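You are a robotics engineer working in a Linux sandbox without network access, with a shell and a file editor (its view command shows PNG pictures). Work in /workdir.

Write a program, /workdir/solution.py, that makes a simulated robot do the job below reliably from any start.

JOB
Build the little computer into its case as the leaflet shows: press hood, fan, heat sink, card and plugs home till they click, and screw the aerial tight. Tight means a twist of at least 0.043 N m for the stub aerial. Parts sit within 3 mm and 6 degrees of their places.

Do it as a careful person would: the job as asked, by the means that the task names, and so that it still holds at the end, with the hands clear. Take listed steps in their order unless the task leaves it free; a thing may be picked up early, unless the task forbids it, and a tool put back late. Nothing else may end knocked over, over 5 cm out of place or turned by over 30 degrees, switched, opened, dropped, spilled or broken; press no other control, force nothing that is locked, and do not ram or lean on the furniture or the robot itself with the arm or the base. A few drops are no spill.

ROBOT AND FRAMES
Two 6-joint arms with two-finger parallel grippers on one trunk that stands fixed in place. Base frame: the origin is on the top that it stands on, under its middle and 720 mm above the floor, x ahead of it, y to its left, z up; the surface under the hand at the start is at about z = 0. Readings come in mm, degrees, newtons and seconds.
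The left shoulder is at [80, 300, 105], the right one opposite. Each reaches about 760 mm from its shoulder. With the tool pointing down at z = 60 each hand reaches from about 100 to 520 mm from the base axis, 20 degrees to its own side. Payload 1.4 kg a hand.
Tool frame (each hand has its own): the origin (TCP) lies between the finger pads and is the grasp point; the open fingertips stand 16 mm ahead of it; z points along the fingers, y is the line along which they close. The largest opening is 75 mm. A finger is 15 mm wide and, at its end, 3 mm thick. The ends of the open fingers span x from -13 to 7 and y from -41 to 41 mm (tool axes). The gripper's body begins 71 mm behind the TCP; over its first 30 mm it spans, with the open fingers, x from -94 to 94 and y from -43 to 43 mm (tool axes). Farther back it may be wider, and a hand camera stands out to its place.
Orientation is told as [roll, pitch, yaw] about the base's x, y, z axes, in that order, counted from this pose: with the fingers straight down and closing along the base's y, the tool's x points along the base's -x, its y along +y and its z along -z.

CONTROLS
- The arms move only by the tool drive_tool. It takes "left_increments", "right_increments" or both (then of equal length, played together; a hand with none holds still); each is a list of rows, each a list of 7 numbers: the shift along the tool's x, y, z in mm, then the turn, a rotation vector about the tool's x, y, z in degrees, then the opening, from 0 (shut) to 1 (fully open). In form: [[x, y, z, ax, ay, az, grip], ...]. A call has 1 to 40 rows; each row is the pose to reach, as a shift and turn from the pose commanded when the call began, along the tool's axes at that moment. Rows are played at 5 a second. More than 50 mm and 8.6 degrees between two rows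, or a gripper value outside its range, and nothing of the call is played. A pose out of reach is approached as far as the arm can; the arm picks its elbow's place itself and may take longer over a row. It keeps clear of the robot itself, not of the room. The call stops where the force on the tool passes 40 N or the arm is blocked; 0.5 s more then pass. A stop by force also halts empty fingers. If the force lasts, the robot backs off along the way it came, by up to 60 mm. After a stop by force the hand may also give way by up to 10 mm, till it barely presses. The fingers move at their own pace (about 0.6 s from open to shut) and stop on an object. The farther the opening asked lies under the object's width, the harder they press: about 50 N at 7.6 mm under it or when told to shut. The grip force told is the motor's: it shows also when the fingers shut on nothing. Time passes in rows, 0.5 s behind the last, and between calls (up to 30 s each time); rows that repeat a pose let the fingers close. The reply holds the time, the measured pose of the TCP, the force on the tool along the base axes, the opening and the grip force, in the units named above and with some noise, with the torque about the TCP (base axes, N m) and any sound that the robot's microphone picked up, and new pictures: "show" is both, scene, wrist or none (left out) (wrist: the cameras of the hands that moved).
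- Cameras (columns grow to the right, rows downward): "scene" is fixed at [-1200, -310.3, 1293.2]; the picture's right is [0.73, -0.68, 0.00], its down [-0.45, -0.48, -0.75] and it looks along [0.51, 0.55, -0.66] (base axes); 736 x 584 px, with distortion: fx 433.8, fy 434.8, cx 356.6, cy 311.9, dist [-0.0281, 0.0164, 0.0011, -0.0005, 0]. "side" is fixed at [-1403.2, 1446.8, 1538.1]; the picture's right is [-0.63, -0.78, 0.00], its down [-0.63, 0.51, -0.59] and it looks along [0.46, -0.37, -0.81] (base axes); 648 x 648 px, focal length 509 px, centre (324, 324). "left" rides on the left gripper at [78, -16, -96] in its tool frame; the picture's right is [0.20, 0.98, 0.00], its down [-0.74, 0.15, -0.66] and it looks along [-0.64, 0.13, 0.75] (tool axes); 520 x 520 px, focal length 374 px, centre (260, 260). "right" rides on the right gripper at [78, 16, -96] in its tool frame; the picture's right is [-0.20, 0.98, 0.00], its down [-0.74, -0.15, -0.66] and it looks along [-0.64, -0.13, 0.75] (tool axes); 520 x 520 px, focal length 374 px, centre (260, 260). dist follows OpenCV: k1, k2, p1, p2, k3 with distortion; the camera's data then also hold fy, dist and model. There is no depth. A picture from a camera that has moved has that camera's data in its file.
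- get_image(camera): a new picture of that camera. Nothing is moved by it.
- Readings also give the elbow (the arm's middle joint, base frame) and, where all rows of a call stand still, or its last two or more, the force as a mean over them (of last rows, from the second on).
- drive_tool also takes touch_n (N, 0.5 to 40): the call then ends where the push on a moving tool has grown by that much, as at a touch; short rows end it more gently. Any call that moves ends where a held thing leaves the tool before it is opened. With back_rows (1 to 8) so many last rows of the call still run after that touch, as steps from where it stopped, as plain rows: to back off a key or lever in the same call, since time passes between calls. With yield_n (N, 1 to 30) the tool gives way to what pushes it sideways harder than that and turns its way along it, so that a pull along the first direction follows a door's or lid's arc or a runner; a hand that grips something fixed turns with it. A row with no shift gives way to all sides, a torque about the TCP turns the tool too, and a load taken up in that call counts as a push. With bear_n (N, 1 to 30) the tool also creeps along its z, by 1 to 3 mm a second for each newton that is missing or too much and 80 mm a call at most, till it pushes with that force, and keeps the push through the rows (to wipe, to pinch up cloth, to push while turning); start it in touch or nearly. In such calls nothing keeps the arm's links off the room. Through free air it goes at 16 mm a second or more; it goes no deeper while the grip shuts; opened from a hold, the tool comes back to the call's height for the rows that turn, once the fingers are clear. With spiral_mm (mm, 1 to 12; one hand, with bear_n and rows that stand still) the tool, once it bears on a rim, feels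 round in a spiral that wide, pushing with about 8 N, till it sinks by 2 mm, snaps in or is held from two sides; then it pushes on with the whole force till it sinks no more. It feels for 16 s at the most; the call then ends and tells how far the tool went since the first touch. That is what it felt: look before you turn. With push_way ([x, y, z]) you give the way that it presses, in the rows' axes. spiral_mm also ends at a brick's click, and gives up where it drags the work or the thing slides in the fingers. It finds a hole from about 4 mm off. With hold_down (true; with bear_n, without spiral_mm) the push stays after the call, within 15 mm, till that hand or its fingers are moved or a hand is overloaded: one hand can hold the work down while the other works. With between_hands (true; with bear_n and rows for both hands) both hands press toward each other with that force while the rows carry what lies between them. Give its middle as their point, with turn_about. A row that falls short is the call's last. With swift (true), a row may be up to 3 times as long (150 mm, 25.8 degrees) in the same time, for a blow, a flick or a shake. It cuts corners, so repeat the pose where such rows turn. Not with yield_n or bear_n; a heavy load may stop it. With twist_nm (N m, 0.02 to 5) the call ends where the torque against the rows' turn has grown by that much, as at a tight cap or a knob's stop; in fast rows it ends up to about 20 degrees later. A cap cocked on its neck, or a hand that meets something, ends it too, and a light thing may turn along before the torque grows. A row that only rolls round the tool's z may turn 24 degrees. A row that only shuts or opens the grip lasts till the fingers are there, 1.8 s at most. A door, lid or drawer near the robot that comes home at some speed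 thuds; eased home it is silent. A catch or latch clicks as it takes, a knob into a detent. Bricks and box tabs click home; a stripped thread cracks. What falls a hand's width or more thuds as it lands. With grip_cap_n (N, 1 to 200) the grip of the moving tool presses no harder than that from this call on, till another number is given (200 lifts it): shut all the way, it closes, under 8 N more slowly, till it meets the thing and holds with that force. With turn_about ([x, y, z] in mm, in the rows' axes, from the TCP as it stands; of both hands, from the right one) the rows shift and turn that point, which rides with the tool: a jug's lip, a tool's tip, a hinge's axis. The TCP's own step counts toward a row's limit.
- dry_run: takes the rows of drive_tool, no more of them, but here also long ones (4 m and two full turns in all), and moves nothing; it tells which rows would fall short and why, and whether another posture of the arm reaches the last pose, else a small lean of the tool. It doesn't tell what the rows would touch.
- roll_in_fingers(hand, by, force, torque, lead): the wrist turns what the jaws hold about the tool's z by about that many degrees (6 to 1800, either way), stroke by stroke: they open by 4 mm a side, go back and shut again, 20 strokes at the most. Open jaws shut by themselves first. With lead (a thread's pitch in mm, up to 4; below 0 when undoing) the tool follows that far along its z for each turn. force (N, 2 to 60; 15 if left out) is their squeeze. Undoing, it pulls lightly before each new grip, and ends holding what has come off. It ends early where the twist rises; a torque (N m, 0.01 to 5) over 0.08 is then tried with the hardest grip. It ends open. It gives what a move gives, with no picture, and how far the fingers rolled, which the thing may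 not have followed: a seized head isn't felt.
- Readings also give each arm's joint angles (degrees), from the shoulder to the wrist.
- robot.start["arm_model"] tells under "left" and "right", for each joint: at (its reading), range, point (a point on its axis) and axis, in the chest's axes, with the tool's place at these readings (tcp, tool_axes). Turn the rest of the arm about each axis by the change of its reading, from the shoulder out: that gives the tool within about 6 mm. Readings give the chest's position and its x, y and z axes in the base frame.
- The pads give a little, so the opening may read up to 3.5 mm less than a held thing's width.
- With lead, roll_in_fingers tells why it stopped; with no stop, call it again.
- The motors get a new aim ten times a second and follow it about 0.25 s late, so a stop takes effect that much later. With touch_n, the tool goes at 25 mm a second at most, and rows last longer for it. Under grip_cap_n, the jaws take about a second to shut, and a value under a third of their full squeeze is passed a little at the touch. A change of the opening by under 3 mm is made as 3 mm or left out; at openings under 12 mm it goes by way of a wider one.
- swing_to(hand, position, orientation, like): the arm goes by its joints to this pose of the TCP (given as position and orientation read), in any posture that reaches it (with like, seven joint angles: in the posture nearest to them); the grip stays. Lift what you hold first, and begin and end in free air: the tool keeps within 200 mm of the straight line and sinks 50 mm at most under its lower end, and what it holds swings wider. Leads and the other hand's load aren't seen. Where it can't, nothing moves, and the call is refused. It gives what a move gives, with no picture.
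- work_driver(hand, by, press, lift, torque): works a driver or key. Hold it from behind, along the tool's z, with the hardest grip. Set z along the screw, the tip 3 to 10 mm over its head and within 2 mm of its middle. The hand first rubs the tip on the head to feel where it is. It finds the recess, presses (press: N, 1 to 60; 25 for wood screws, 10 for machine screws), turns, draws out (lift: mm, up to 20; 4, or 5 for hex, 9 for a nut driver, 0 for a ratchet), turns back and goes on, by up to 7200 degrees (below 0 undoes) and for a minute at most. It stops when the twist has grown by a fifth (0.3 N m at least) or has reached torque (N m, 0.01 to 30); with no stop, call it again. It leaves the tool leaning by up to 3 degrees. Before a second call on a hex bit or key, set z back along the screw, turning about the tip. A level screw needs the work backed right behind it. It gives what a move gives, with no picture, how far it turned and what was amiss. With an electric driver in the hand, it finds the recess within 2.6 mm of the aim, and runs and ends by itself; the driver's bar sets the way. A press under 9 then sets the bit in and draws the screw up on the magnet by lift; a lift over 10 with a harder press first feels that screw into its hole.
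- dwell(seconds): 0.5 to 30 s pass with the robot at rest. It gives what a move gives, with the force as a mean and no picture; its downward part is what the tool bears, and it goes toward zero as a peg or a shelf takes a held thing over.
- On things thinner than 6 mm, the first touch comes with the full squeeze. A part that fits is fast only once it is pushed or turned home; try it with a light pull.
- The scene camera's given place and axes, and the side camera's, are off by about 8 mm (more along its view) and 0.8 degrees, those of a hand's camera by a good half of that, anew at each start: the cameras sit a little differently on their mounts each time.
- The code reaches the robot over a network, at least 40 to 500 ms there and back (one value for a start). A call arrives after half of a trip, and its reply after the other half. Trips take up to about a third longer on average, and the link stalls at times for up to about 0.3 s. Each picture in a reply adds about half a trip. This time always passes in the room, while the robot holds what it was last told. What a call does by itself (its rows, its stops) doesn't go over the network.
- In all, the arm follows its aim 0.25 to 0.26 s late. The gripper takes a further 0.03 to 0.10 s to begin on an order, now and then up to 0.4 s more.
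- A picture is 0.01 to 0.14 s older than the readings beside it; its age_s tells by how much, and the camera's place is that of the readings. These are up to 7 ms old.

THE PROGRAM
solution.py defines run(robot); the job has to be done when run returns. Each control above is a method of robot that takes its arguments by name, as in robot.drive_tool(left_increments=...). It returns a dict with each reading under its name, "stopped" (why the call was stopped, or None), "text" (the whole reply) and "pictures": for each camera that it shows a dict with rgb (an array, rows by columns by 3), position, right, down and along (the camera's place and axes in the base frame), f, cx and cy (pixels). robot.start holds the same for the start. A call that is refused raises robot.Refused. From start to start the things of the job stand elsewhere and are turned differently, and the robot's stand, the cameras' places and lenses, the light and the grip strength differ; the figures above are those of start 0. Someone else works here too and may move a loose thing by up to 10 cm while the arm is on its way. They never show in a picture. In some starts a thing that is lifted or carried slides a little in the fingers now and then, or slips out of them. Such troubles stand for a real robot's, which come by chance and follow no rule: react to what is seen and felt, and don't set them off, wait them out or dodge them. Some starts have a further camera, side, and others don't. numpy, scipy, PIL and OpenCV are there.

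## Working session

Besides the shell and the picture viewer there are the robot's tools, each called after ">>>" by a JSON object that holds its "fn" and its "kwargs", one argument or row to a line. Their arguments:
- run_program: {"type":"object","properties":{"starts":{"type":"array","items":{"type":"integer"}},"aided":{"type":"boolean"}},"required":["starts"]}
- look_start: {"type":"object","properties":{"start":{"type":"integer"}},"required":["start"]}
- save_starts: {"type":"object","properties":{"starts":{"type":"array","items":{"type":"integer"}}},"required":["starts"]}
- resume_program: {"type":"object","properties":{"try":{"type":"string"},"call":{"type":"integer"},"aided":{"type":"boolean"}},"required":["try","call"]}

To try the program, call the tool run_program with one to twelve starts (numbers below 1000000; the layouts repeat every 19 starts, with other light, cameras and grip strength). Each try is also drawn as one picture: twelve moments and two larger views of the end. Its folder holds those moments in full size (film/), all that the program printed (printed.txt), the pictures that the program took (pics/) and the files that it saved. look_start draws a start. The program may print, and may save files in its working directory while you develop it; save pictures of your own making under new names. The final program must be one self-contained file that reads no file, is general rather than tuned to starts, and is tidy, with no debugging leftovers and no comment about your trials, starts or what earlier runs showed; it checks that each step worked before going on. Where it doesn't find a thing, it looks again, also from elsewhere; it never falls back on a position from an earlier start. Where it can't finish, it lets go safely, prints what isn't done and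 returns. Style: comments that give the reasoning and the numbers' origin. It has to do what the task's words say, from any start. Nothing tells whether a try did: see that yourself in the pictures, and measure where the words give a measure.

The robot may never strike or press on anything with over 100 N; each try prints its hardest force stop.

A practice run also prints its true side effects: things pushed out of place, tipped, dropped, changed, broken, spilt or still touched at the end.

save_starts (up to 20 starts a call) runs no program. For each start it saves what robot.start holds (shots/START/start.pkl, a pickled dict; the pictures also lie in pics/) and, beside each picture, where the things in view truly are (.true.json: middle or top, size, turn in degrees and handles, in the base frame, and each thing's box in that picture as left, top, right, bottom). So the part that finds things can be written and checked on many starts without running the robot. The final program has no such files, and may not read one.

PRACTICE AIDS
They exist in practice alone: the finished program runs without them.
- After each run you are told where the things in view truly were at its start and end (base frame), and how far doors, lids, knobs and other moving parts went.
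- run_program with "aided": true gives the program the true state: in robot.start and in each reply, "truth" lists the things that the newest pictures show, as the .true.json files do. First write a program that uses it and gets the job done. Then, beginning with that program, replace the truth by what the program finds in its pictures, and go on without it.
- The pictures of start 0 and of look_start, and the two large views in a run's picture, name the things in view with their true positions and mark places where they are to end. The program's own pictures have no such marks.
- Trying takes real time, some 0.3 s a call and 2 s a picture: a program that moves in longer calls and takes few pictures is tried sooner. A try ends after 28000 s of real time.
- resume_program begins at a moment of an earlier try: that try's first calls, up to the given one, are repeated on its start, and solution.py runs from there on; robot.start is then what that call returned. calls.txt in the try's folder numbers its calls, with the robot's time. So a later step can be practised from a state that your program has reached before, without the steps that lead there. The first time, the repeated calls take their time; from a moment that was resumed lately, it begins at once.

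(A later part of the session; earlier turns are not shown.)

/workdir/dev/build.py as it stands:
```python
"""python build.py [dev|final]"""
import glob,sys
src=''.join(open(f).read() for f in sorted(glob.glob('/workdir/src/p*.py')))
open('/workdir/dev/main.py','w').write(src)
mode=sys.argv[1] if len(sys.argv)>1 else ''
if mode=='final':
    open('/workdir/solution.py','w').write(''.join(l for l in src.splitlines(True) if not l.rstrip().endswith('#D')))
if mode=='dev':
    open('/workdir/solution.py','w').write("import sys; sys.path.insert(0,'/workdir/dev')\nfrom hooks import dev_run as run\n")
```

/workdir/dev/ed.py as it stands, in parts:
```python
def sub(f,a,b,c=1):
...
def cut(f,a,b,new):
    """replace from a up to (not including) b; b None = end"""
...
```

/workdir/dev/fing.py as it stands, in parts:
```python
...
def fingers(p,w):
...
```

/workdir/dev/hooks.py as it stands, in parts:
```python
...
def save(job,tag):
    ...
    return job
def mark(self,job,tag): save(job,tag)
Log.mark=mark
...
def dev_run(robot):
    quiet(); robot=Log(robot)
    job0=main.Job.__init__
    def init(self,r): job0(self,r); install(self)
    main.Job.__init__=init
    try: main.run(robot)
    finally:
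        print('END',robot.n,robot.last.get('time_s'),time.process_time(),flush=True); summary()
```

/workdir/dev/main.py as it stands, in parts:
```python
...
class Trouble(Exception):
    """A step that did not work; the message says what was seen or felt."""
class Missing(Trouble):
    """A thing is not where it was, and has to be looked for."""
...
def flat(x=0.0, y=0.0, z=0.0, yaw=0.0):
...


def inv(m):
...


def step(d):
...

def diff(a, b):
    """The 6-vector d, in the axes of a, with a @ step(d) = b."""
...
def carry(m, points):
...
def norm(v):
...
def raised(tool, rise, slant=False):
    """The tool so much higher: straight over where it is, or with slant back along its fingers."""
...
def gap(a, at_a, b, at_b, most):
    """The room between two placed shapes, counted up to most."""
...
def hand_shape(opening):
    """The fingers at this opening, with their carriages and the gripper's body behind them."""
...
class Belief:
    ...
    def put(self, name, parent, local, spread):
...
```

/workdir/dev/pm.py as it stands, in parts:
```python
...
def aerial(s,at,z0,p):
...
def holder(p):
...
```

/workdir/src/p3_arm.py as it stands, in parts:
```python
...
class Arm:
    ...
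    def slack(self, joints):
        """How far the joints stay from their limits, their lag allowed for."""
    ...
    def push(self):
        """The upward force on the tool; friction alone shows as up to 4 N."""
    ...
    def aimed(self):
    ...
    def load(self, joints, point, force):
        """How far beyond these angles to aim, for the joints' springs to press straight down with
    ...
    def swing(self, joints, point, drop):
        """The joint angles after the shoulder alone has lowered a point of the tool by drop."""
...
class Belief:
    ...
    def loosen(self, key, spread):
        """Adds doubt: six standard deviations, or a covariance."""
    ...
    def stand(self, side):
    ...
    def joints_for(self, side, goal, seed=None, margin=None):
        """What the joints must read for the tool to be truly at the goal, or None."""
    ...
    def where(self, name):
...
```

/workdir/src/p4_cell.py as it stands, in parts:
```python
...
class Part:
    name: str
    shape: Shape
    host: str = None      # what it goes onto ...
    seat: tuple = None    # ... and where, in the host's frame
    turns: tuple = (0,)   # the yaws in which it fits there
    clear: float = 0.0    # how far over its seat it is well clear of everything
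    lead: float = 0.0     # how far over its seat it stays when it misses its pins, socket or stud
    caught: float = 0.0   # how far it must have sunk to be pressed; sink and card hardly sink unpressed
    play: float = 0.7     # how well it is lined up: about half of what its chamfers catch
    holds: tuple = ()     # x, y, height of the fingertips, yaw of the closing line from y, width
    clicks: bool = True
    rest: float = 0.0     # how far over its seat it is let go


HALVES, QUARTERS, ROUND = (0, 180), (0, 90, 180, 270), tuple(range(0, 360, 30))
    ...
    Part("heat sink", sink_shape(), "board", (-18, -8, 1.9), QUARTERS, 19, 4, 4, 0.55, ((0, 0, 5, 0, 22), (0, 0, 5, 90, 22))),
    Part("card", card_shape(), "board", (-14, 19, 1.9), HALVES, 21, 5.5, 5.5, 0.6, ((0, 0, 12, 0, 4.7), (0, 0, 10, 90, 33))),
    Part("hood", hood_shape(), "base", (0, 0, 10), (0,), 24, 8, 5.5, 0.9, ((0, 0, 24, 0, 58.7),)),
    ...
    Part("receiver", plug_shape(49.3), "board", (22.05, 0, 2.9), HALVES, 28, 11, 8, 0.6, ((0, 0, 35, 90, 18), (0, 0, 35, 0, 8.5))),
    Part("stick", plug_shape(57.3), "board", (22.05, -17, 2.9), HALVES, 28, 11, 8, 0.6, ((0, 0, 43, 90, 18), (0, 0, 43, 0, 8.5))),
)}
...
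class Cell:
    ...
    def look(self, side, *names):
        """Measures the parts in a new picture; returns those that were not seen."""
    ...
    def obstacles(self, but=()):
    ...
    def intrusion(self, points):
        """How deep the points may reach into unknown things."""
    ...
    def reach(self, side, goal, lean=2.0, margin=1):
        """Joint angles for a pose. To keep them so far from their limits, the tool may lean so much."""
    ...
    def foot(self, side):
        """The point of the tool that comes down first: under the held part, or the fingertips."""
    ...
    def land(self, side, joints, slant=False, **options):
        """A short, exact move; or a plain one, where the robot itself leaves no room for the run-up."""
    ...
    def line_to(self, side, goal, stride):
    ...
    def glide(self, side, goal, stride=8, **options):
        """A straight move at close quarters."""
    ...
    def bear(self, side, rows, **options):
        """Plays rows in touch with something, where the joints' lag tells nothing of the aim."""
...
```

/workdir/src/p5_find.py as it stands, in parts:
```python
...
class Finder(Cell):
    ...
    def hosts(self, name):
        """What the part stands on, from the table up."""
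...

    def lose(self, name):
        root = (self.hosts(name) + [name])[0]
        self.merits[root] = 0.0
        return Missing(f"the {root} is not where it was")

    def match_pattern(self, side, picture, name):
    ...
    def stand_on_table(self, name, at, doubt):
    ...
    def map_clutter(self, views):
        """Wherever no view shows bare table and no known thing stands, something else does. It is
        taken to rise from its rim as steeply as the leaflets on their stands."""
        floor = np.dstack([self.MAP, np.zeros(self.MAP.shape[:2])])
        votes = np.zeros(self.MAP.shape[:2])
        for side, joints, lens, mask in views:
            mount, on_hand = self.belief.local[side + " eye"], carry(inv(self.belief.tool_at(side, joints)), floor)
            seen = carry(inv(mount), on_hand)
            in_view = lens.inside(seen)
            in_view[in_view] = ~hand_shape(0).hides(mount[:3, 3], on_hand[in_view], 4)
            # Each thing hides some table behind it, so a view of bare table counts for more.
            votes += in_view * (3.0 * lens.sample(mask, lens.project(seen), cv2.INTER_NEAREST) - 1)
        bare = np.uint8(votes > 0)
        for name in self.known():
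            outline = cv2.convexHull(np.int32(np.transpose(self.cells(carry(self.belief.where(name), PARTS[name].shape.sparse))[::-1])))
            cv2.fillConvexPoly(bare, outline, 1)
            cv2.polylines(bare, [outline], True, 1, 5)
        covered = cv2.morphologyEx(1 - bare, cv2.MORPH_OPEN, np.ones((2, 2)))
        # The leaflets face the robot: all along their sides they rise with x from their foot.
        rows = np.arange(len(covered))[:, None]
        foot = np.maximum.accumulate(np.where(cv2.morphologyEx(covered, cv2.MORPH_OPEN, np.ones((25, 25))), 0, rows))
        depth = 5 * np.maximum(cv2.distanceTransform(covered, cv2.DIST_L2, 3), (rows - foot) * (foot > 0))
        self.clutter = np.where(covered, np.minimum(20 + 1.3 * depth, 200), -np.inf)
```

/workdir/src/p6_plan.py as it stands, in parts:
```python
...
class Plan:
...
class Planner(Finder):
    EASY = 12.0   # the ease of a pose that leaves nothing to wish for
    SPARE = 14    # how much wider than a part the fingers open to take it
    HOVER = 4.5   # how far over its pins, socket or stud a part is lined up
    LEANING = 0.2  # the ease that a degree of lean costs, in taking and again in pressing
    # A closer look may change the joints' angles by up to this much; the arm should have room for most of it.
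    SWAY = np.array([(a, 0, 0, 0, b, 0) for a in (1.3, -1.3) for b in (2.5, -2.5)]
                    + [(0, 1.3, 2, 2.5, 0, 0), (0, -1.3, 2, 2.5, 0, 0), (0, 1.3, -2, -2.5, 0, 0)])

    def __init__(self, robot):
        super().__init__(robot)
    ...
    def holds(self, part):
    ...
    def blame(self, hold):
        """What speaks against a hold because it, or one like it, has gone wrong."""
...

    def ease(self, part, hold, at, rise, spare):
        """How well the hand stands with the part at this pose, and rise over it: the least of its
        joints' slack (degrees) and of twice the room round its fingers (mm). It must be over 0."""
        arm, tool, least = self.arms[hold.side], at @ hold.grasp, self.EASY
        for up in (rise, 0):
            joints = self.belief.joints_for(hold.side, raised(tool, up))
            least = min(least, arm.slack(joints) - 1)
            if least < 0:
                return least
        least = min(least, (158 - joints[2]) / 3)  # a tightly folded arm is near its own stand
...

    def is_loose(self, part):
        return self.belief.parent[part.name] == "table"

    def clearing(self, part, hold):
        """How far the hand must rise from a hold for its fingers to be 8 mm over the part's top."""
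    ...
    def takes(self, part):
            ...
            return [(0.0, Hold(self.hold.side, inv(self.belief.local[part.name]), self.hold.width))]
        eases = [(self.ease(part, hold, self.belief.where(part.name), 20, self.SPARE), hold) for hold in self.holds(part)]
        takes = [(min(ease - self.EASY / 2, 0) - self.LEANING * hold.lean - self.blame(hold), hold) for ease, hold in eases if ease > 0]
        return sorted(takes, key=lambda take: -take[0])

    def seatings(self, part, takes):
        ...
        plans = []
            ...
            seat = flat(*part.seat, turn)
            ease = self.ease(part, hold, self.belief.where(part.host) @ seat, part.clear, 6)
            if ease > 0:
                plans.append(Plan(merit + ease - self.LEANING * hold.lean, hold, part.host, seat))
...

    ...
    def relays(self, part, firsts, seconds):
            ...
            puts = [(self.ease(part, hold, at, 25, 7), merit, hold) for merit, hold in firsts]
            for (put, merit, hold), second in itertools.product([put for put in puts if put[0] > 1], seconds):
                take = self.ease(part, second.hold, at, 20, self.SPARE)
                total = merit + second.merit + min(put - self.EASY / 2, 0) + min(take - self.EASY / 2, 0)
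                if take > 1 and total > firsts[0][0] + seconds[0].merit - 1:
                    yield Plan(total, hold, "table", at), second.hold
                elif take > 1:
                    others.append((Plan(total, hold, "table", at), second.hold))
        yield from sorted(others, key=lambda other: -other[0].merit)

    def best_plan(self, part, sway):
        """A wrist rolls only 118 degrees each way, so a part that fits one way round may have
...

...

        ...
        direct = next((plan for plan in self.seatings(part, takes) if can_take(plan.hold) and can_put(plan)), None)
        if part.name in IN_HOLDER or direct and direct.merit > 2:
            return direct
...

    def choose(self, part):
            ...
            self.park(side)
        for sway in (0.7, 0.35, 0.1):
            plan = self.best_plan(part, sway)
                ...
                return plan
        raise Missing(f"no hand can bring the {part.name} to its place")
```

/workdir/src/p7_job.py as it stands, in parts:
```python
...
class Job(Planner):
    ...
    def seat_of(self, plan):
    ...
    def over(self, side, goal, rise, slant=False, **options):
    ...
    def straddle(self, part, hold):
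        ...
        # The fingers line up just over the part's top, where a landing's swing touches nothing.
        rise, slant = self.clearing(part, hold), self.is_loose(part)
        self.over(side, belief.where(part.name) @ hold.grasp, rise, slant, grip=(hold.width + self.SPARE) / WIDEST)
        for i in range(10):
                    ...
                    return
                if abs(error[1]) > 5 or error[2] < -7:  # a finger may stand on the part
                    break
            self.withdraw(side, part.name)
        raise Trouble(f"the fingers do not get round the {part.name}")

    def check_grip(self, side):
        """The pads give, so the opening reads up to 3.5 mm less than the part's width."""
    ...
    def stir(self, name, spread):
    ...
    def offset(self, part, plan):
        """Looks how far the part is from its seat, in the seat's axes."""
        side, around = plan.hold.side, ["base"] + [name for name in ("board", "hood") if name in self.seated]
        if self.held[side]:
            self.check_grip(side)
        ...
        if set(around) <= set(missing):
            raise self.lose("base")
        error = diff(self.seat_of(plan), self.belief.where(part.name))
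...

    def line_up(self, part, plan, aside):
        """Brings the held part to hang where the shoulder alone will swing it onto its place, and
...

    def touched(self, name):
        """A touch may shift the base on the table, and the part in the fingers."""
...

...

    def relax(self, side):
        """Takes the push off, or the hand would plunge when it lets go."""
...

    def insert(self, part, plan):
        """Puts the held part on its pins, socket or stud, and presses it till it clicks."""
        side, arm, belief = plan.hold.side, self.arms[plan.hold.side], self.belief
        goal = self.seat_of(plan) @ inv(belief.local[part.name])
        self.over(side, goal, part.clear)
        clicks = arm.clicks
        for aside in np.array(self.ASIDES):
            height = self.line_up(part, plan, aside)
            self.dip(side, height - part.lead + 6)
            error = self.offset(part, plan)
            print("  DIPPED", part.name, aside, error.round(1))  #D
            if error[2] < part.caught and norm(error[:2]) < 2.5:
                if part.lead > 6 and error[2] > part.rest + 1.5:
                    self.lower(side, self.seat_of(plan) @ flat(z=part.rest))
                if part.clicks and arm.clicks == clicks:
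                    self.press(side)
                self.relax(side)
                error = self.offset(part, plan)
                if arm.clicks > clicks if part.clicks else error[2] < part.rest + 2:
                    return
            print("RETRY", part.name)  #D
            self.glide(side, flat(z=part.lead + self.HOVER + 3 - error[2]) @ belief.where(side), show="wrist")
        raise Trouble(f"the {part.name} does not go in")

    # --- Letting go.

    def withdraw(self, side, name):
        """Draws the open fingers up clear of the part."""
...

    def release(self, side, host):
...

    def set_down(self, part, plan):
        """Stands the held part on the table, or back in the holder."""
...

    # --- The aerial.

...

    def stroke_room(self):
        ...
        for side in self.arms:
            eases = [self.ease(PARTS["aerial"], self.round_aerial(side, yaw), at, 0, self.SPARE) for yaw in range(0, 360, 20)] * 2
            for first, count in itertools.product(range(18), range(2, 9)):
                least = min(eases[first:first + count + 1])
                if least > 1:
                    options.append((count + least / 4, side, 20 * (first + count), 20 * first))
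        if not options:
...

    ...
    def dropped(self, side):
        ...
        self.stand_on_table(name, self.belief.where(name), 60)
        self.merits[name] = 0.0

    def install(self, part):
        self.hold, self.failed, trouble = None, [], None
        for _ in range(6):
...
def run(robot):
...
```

View /tmp/a.png

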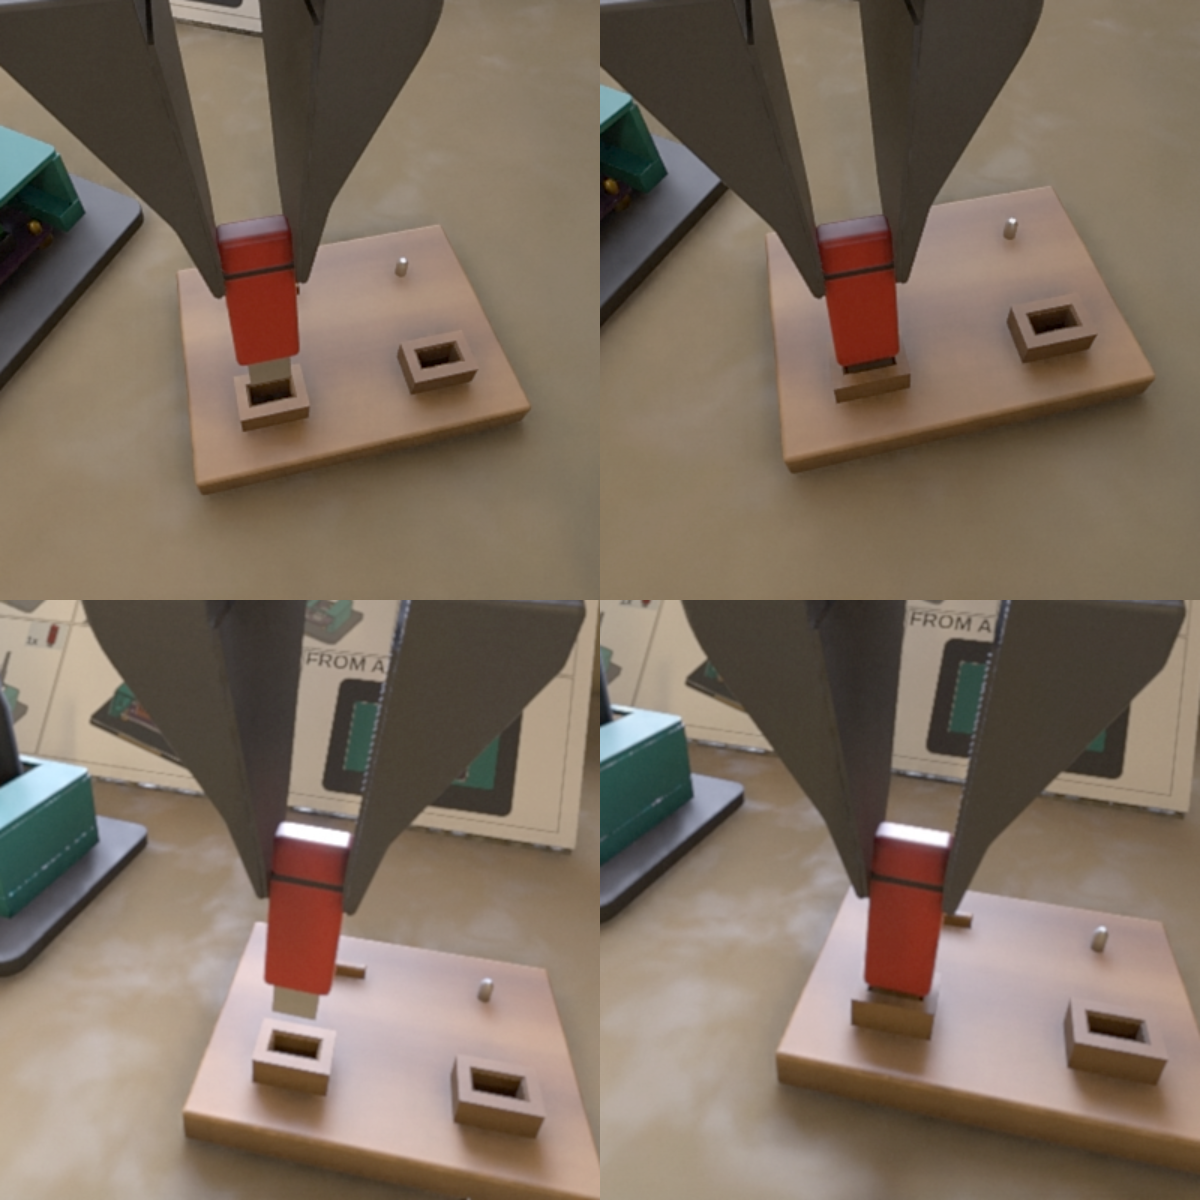

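```bash
cd /workdir; cat dev/ed.py; cat > dev/_e.py <<'E'
from ed import *
c,f,p,j='src/p4_cell.py','src/p5_find.py','src/p6_plan.py','src/p7_job.py'
sub(c,'((0, 0, 12, 0, 4.7), (0, 0, 10, 90, 33))','((0, 0, 12, 0, 4.7), (0, 0, 15, 90, 33))')
sub(c,'(22.05, -17, 2.9), HALVES, 28, 11, 8, 0.6,','(22.05, -17, 2.9), HALVES, 28, 11, 10.7, 0.6,')
sub(c,'# how far it must have sunk to be pressed; sink and card hardly sink unpressed','# how far it must have sunk to be pressed; sink, card and stick hardly sink unpressed')
sub(f,'''        # The leaflets face the robot: all along their sides they rise with x from their foot.
''','''        # The leaflets stand well ahead and face the robot: all along their sides they rise with x from their foot.
''')
sub(f,'(rows - foot) * (foot > 0))','(rows - foot) * (self.MAP[foot, 0, 0] > 250))')
cut(p,'    def ease(self','    def is_loose','''    def ease(self, part, hold, at, rise, spare, enough=6.0):
        """How well the hand stands with the part at this pose, and rise over it: 0 at best, and minus
        infinity where it cannot. It wants enough slack in each joint (degrees) and half as much room (mm)."""
        arm, tool, least = self.arms[hold.side], at @ hold.grasp, enough
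        for up in (rise, 0):
            joints = self.belief.joints_for(hold.side, raised(tool, up))
            least = min(least, arm.slack(joints) - 1)
            if least <= 0:
                return -np.inf
        least = min(least, (158 - joints[2]) / 3)  # a tightly folded arm is near its own stand
        hands = [hand_shape(min(round(hold.width + more), 75)) for more in (0, spare)]
        least = min(least, 2 * min(gap(hand, tool, *other, 8) for other in self.obstacles([part.name]) for hand in hands) - 1)
        # The map takes shadows for things too, so it only speaks against a pose, and rules none out.
        return least - enough - 0.4 * max(self.intrusion(carry(tool, hands[1].sparse)) + 8, 0) if least > 0 else -np.inf

''')
sub(p,"    EASY = 12.0   # the ease of a pose that leaves nothing to wish for\n","    EASY = 12.0   # the slack that leaves nothing to wish for, where a part has to be lined up\n")
sub(p,'''        eases = [(self.ease(part, hold, self.belief.where(part.name), 20, self.SPARE), hold) for hold in self.holds(part)]
        takes = [(min(ease - self.EASY / 2, 0) - self.LEANING * hold.lean - self.blame(hold), hold) for ease, hold in eases if ease > 0]
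        return sorted(takes, key=lambda take: -take[0])
''','''        at = self.belief.where(part.name)
        takes = [(self.ease(part, hold, at, 20, self.SPARE) - self.LEANING * hold.lean - self.blame(hold), hold) for hold in self.holds(part)]
        return sorted((take for take in takes if take[0] > -np.inf), key=lambda take: -take[0])
''')
sub(p,'''seat, part.clear, 6)
            if ease > 0:''','''seat, part.clear, 6, self.EASY)
            if ease > -np.inf:''')
sub(p,'''            for (put, merit, hold), second in itertools.product([put for put in puts if put[0] > 1], seconds):
                take = self.ease(part, second.hold, at, 20, self.SPARE)
                total = merit + second.merit + min(put - self.EASY / 2, 0) + min(take - self.EASY / 2, 0)
                if take > 1 and total > firsts[0][0] + seconds[0].merit - 1:
                    yield Plan(total, hold, "table", at), second.hold
                elif take > 1:
''','''            for (put, merit, hold), second in itertools.product([put for put in puts if put[0] > -5], seconds):
                take = self.ease(part, second.hold, at, 20, self.SPARE)
                total = merit + put + take + second.merit
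                if total > firsts[0][0] + seconds[0].merit - 1:
                    yield Plan(total, hold, "table", at), second.hold
                elif take > -5:
''')
sub(p,"direct and direct.merit > 2:","direct and direct.merit > -10:")
cut(p,'        for sway in (0.7, 0.35, 0.1):','        raise Missing(f"no hand','''        best = None
        for sway, cost in ((0.7, 0), (0.35, 3), (0.1, 7)):
            plan = self.best_plan(part, sway)
            if plan and (not best or plan.merit - cost > best.merit):
                best = Plan(plan.merit - cost, plan.hold, plan.host, plan.seat)
                print("SWAY", sway)  #D
            if best and best.merit > -12 - cost:
                break
        if best:
            return best
''')
sub(j,'''                if least > 1:
''','''                if least > -np.inf:
''')
sub(j,"at, 0, self.SPARE) for yaw in range(0, 360, 20)]","at, 0, self.SPARE, self.EASY) for yaw in range(0, 360, 20)]")
sub(j,'''                if abs(error[1]) > 5 or error[2] < -7:  # a finger may stand on the part
                    break
            self.withdraw(side, part.name)
''','''                if norm(error[:3]) > (5 if j else 8) or abs(error[1]) > 5:  # the hand stands on something
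                    hindered += 1
                    break
            self.withdraw(side, part.name)
            if hindered > 1:
                break
''')
sub(j,"        rise, slant = self.clearing(part, hold), self.is_loose(part)\n        self.over(","        rise, slant, hindered = self.clearing(part, hold), self.is_loose(part), 0\n        self.over(")
sub(j,'''        side, around = plan.hold.side, ["base"] + [name for name in ("board", "hood") if name in self.seated]
''','''        side, around = plan.hold.side, [self.root(plan.host)]
        around += [name for name in ("board", "hood") if name in self.seated and around[0] == "base"]
''')
sub(j,'raise self.lose("base")','raise self.lose(around[0])')
cut(j,'    def touched(self','    def relax(self','''    def touched(self, plan):
        """A touch may shift the base or the holder on the table, and the part in the fingers."""
        if plan.host != "table":
            self.belief.loosen(self.root(plan.host), (0.3, 0.3, 0.02, 0.02, 0.02, 0.2))
        self.stir(self.held[plan.hold.side], self.PRESSED)

    def dip(self, plan, drop):
        """Lowers the held part by the shoulder alone: several joints would not keep in step. Where
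        it meets something, each mm that is left over presses with about 0.7 N."""
        side, arm = plan.hold.side, self.arms[plan.hold.side]
        rows = [arm.swing(arm.aimed(), self.foot(side), d) for d in np.linspace(0, drop, int(drop / 3) + 2)[1:]]
        self.bear(side, rows + rows[-1:] * 2, show="wrist")
        self.touched(plan)

    def lower(self, plan, height):
        """Sinks the held part to this height over its seat at 20 mm a second, and lets it bear with about 4 N."""
        side, arm = plan.hold.side, self.arms[plan.hold.side]
        local = self.belief.local[self.held[side]]
        rows = self.line_to(side, flat(z=height - 1) @ self.seat_of(plan) @ inv(local), 4)
        self.bear(side, rows + [rows[-1] + arm.load(rows[-1], local[:3, 3], 3)] * 3, show="wrist")
        self.touched(plan)

    def press(self, plan):
        """Presses the held part straight down, harder and harder, until something clicks.
        Push fits need up to 24 N; the gears' give costs a tenth of what is asked."""
        side, arm = plan.hold.side, self.arms[plan.hold.side]
        clicks, start = arm.clicks, arm.joints
        for low, high in ((4, 20), (20, 27), (27, 34)):
            loads = [arm.load(start, self.foot(side), force) for force in (*np.linspace(low, high, 5)[1:], high, high)]
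            self.bear(side, [start + load + arm.LAG * np.clip(load, -1, 1) for load in loads])
            print("  press", high, arm.reply[side + "_ft_force"], (arm.joints - start).round(1))  #D
            if arm.clicks > clicks or arm.reply["stopped"]:
                break
        self.touched(plan)

''')
cut(j,'    def insert(self','    # --- Letting go.','''    def insert(self, part, plan):
        """Puts the held part on its pins, socket or stud, and presses it till it clicks."""
        side, arm, belief = plan.hold.side, self.arms[plan.hold.side], self.belief
        snaps, rest = (part.clicks, part.rest) if plan.host == part.host else (False, 0)
        self.over(side, self.seat_of(plan) @ inv(belief.local[part.name]), part.clear)
        clicks = arm.clicks
        for aside in np.array(self.ASIDES):
            height = self.line_up(part, plan, aside)
            self.dip(plan, height - part.lead + 6)
            error = self.offset(part, plan)
            print("  DIPPED", part.name, aside, error.round(1))  #D
            if error[2] < part.caught and norm(error[:2]) < 2.5:
                if part.lead > 6 and error[2] > rest + 1.5:
                    self.lower(plan, rest)
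                if snaps and arm.clicks == clicks:
                    self.press(plan)
                self.relax(side)
                error = self.offset(part, plan)
                if arm.clicks > clicks if snaps else error[2] < rest + 2:
                    return
            print("RETRY", part.name)  #D
            self.glide(side, flat(z=part.lead + self.HOVER + 3 - error[2]) @ belief.where(side), show="wrist")
        raise Trouble(f"the {part.name} does not go in")

''')
cut(j,'    def set_down(self','    # --- The aerial.','''    def stand(self, part, plan):
        """Brings the held part down on the table."""
        side, belief = plan.hold.side, self.belief
        self.over(side, self.seat_of(plan) @ inv(belief.local[part.name]), 25)
        for height in (25, 14):
            self.check_grip(side)
            self.look(side, part.name)
            self.land(side, self.reach(side, flat(z=height) @ self.seat_of(plan) @ inv(belief.local[part.name])), show="wrist")
        # With nothing else in view the table's height is in doubt by some mm, so the part is felt down.
        for depth in (2, 6, 10):
            self.lower(plan, -depth)
            print("  set down", depth, diff(self.seat_of(plan), belief.where(part.name)).round(1), self.arms[side].push())  #D
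            if diff(self.seat_of(plan), belief.where(part.name))[2] > -depth:
                break
        self.relax(side)

    def set_down(self, part, plan):
        """Leaves the held part on the table, or back in the holder."""
        (self.stand if plan.host == "table" else self.insert)(part, plan)
        self.release(plan.hold.side, plan.host)
        if plan.host == "table":
            self.stand_on_table(part.name, self.belief.where(part.name), 5)

''')
sub(f,'''    def lose(self, name):
        root = (self.hosts(name) + [name])[0]
        self.merits[root] = 0.0
        return Missing(f"the {root} is not where it was")
''','''    def root(self, name):
        return (self.hosts(name) + [name])[0]

    def lose(self, name):
        self.merits[self.root(name)] = 0.0
        return Missing(f"the {self.root(name)} is not where it was")
''')
E
cd dev; python _e.py && python build.py dev && python -c "import main" && grep -n "EASY" ../src/*.py
```

```text
def sub(f,a,b,c=1):
    f='/workdir/'+f; s=open(f).read(); assert a in s,(f,a); open(f,'w').write(s.replace(a,b,c))
def cut(f,a,b,new):
    """replace from a up to (not including) b; b None = end"""
    f='/workdir/'+f; s=open(f).read(); i=s.index(a); j=len(s) if b is None else s.index(b,i+1); open(f,'w').write(s[:i]+new+s[j:])
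../src/p6_plan.py:23:    EASY = 12.0   # the slack that leaves nothing to wish for, where a part has to be lined up
../src/p6_plan.py:99:            ease = self.ease(part, hold, self.belief.where(part.host) @ seat, part.clear, 6, self.EASY)
../src/p7_job.py:248:            eases = [self.ease(PARTS["aerial"], self.round_aerial(side, yaw), at, 0, self.SPARE, self.EASY) for yaw in range(0, 360, 20)] * 2
```

```bash
cd /workdir; cat > dev/_e.py <<'E'
from ed import *
sub('src/p7_job.py','''        self.merits[name] = 0.0

    def install''','''        self.merits[name] = 0.0
        self.robot.mark(self, "dropped")  #D

    def install''')
sub('dev/hooks.py','def mark(self,job,tag): save(job,tag)','''class Stop(Exception): pass
STOP_AT=('dropped',)
def mark(self,job,tag):
    save(job,tag)
    if tag in STOP_AT: raise Stop''')
sub('dev/hooks.py','''    try: main.run(robot)
''','''    try: main.run(robot)
    except Stop: print('Giving up: stopped for development')
''')
E
cd dev; python _e.py && python build.py dev
```

```text
(no output)
```

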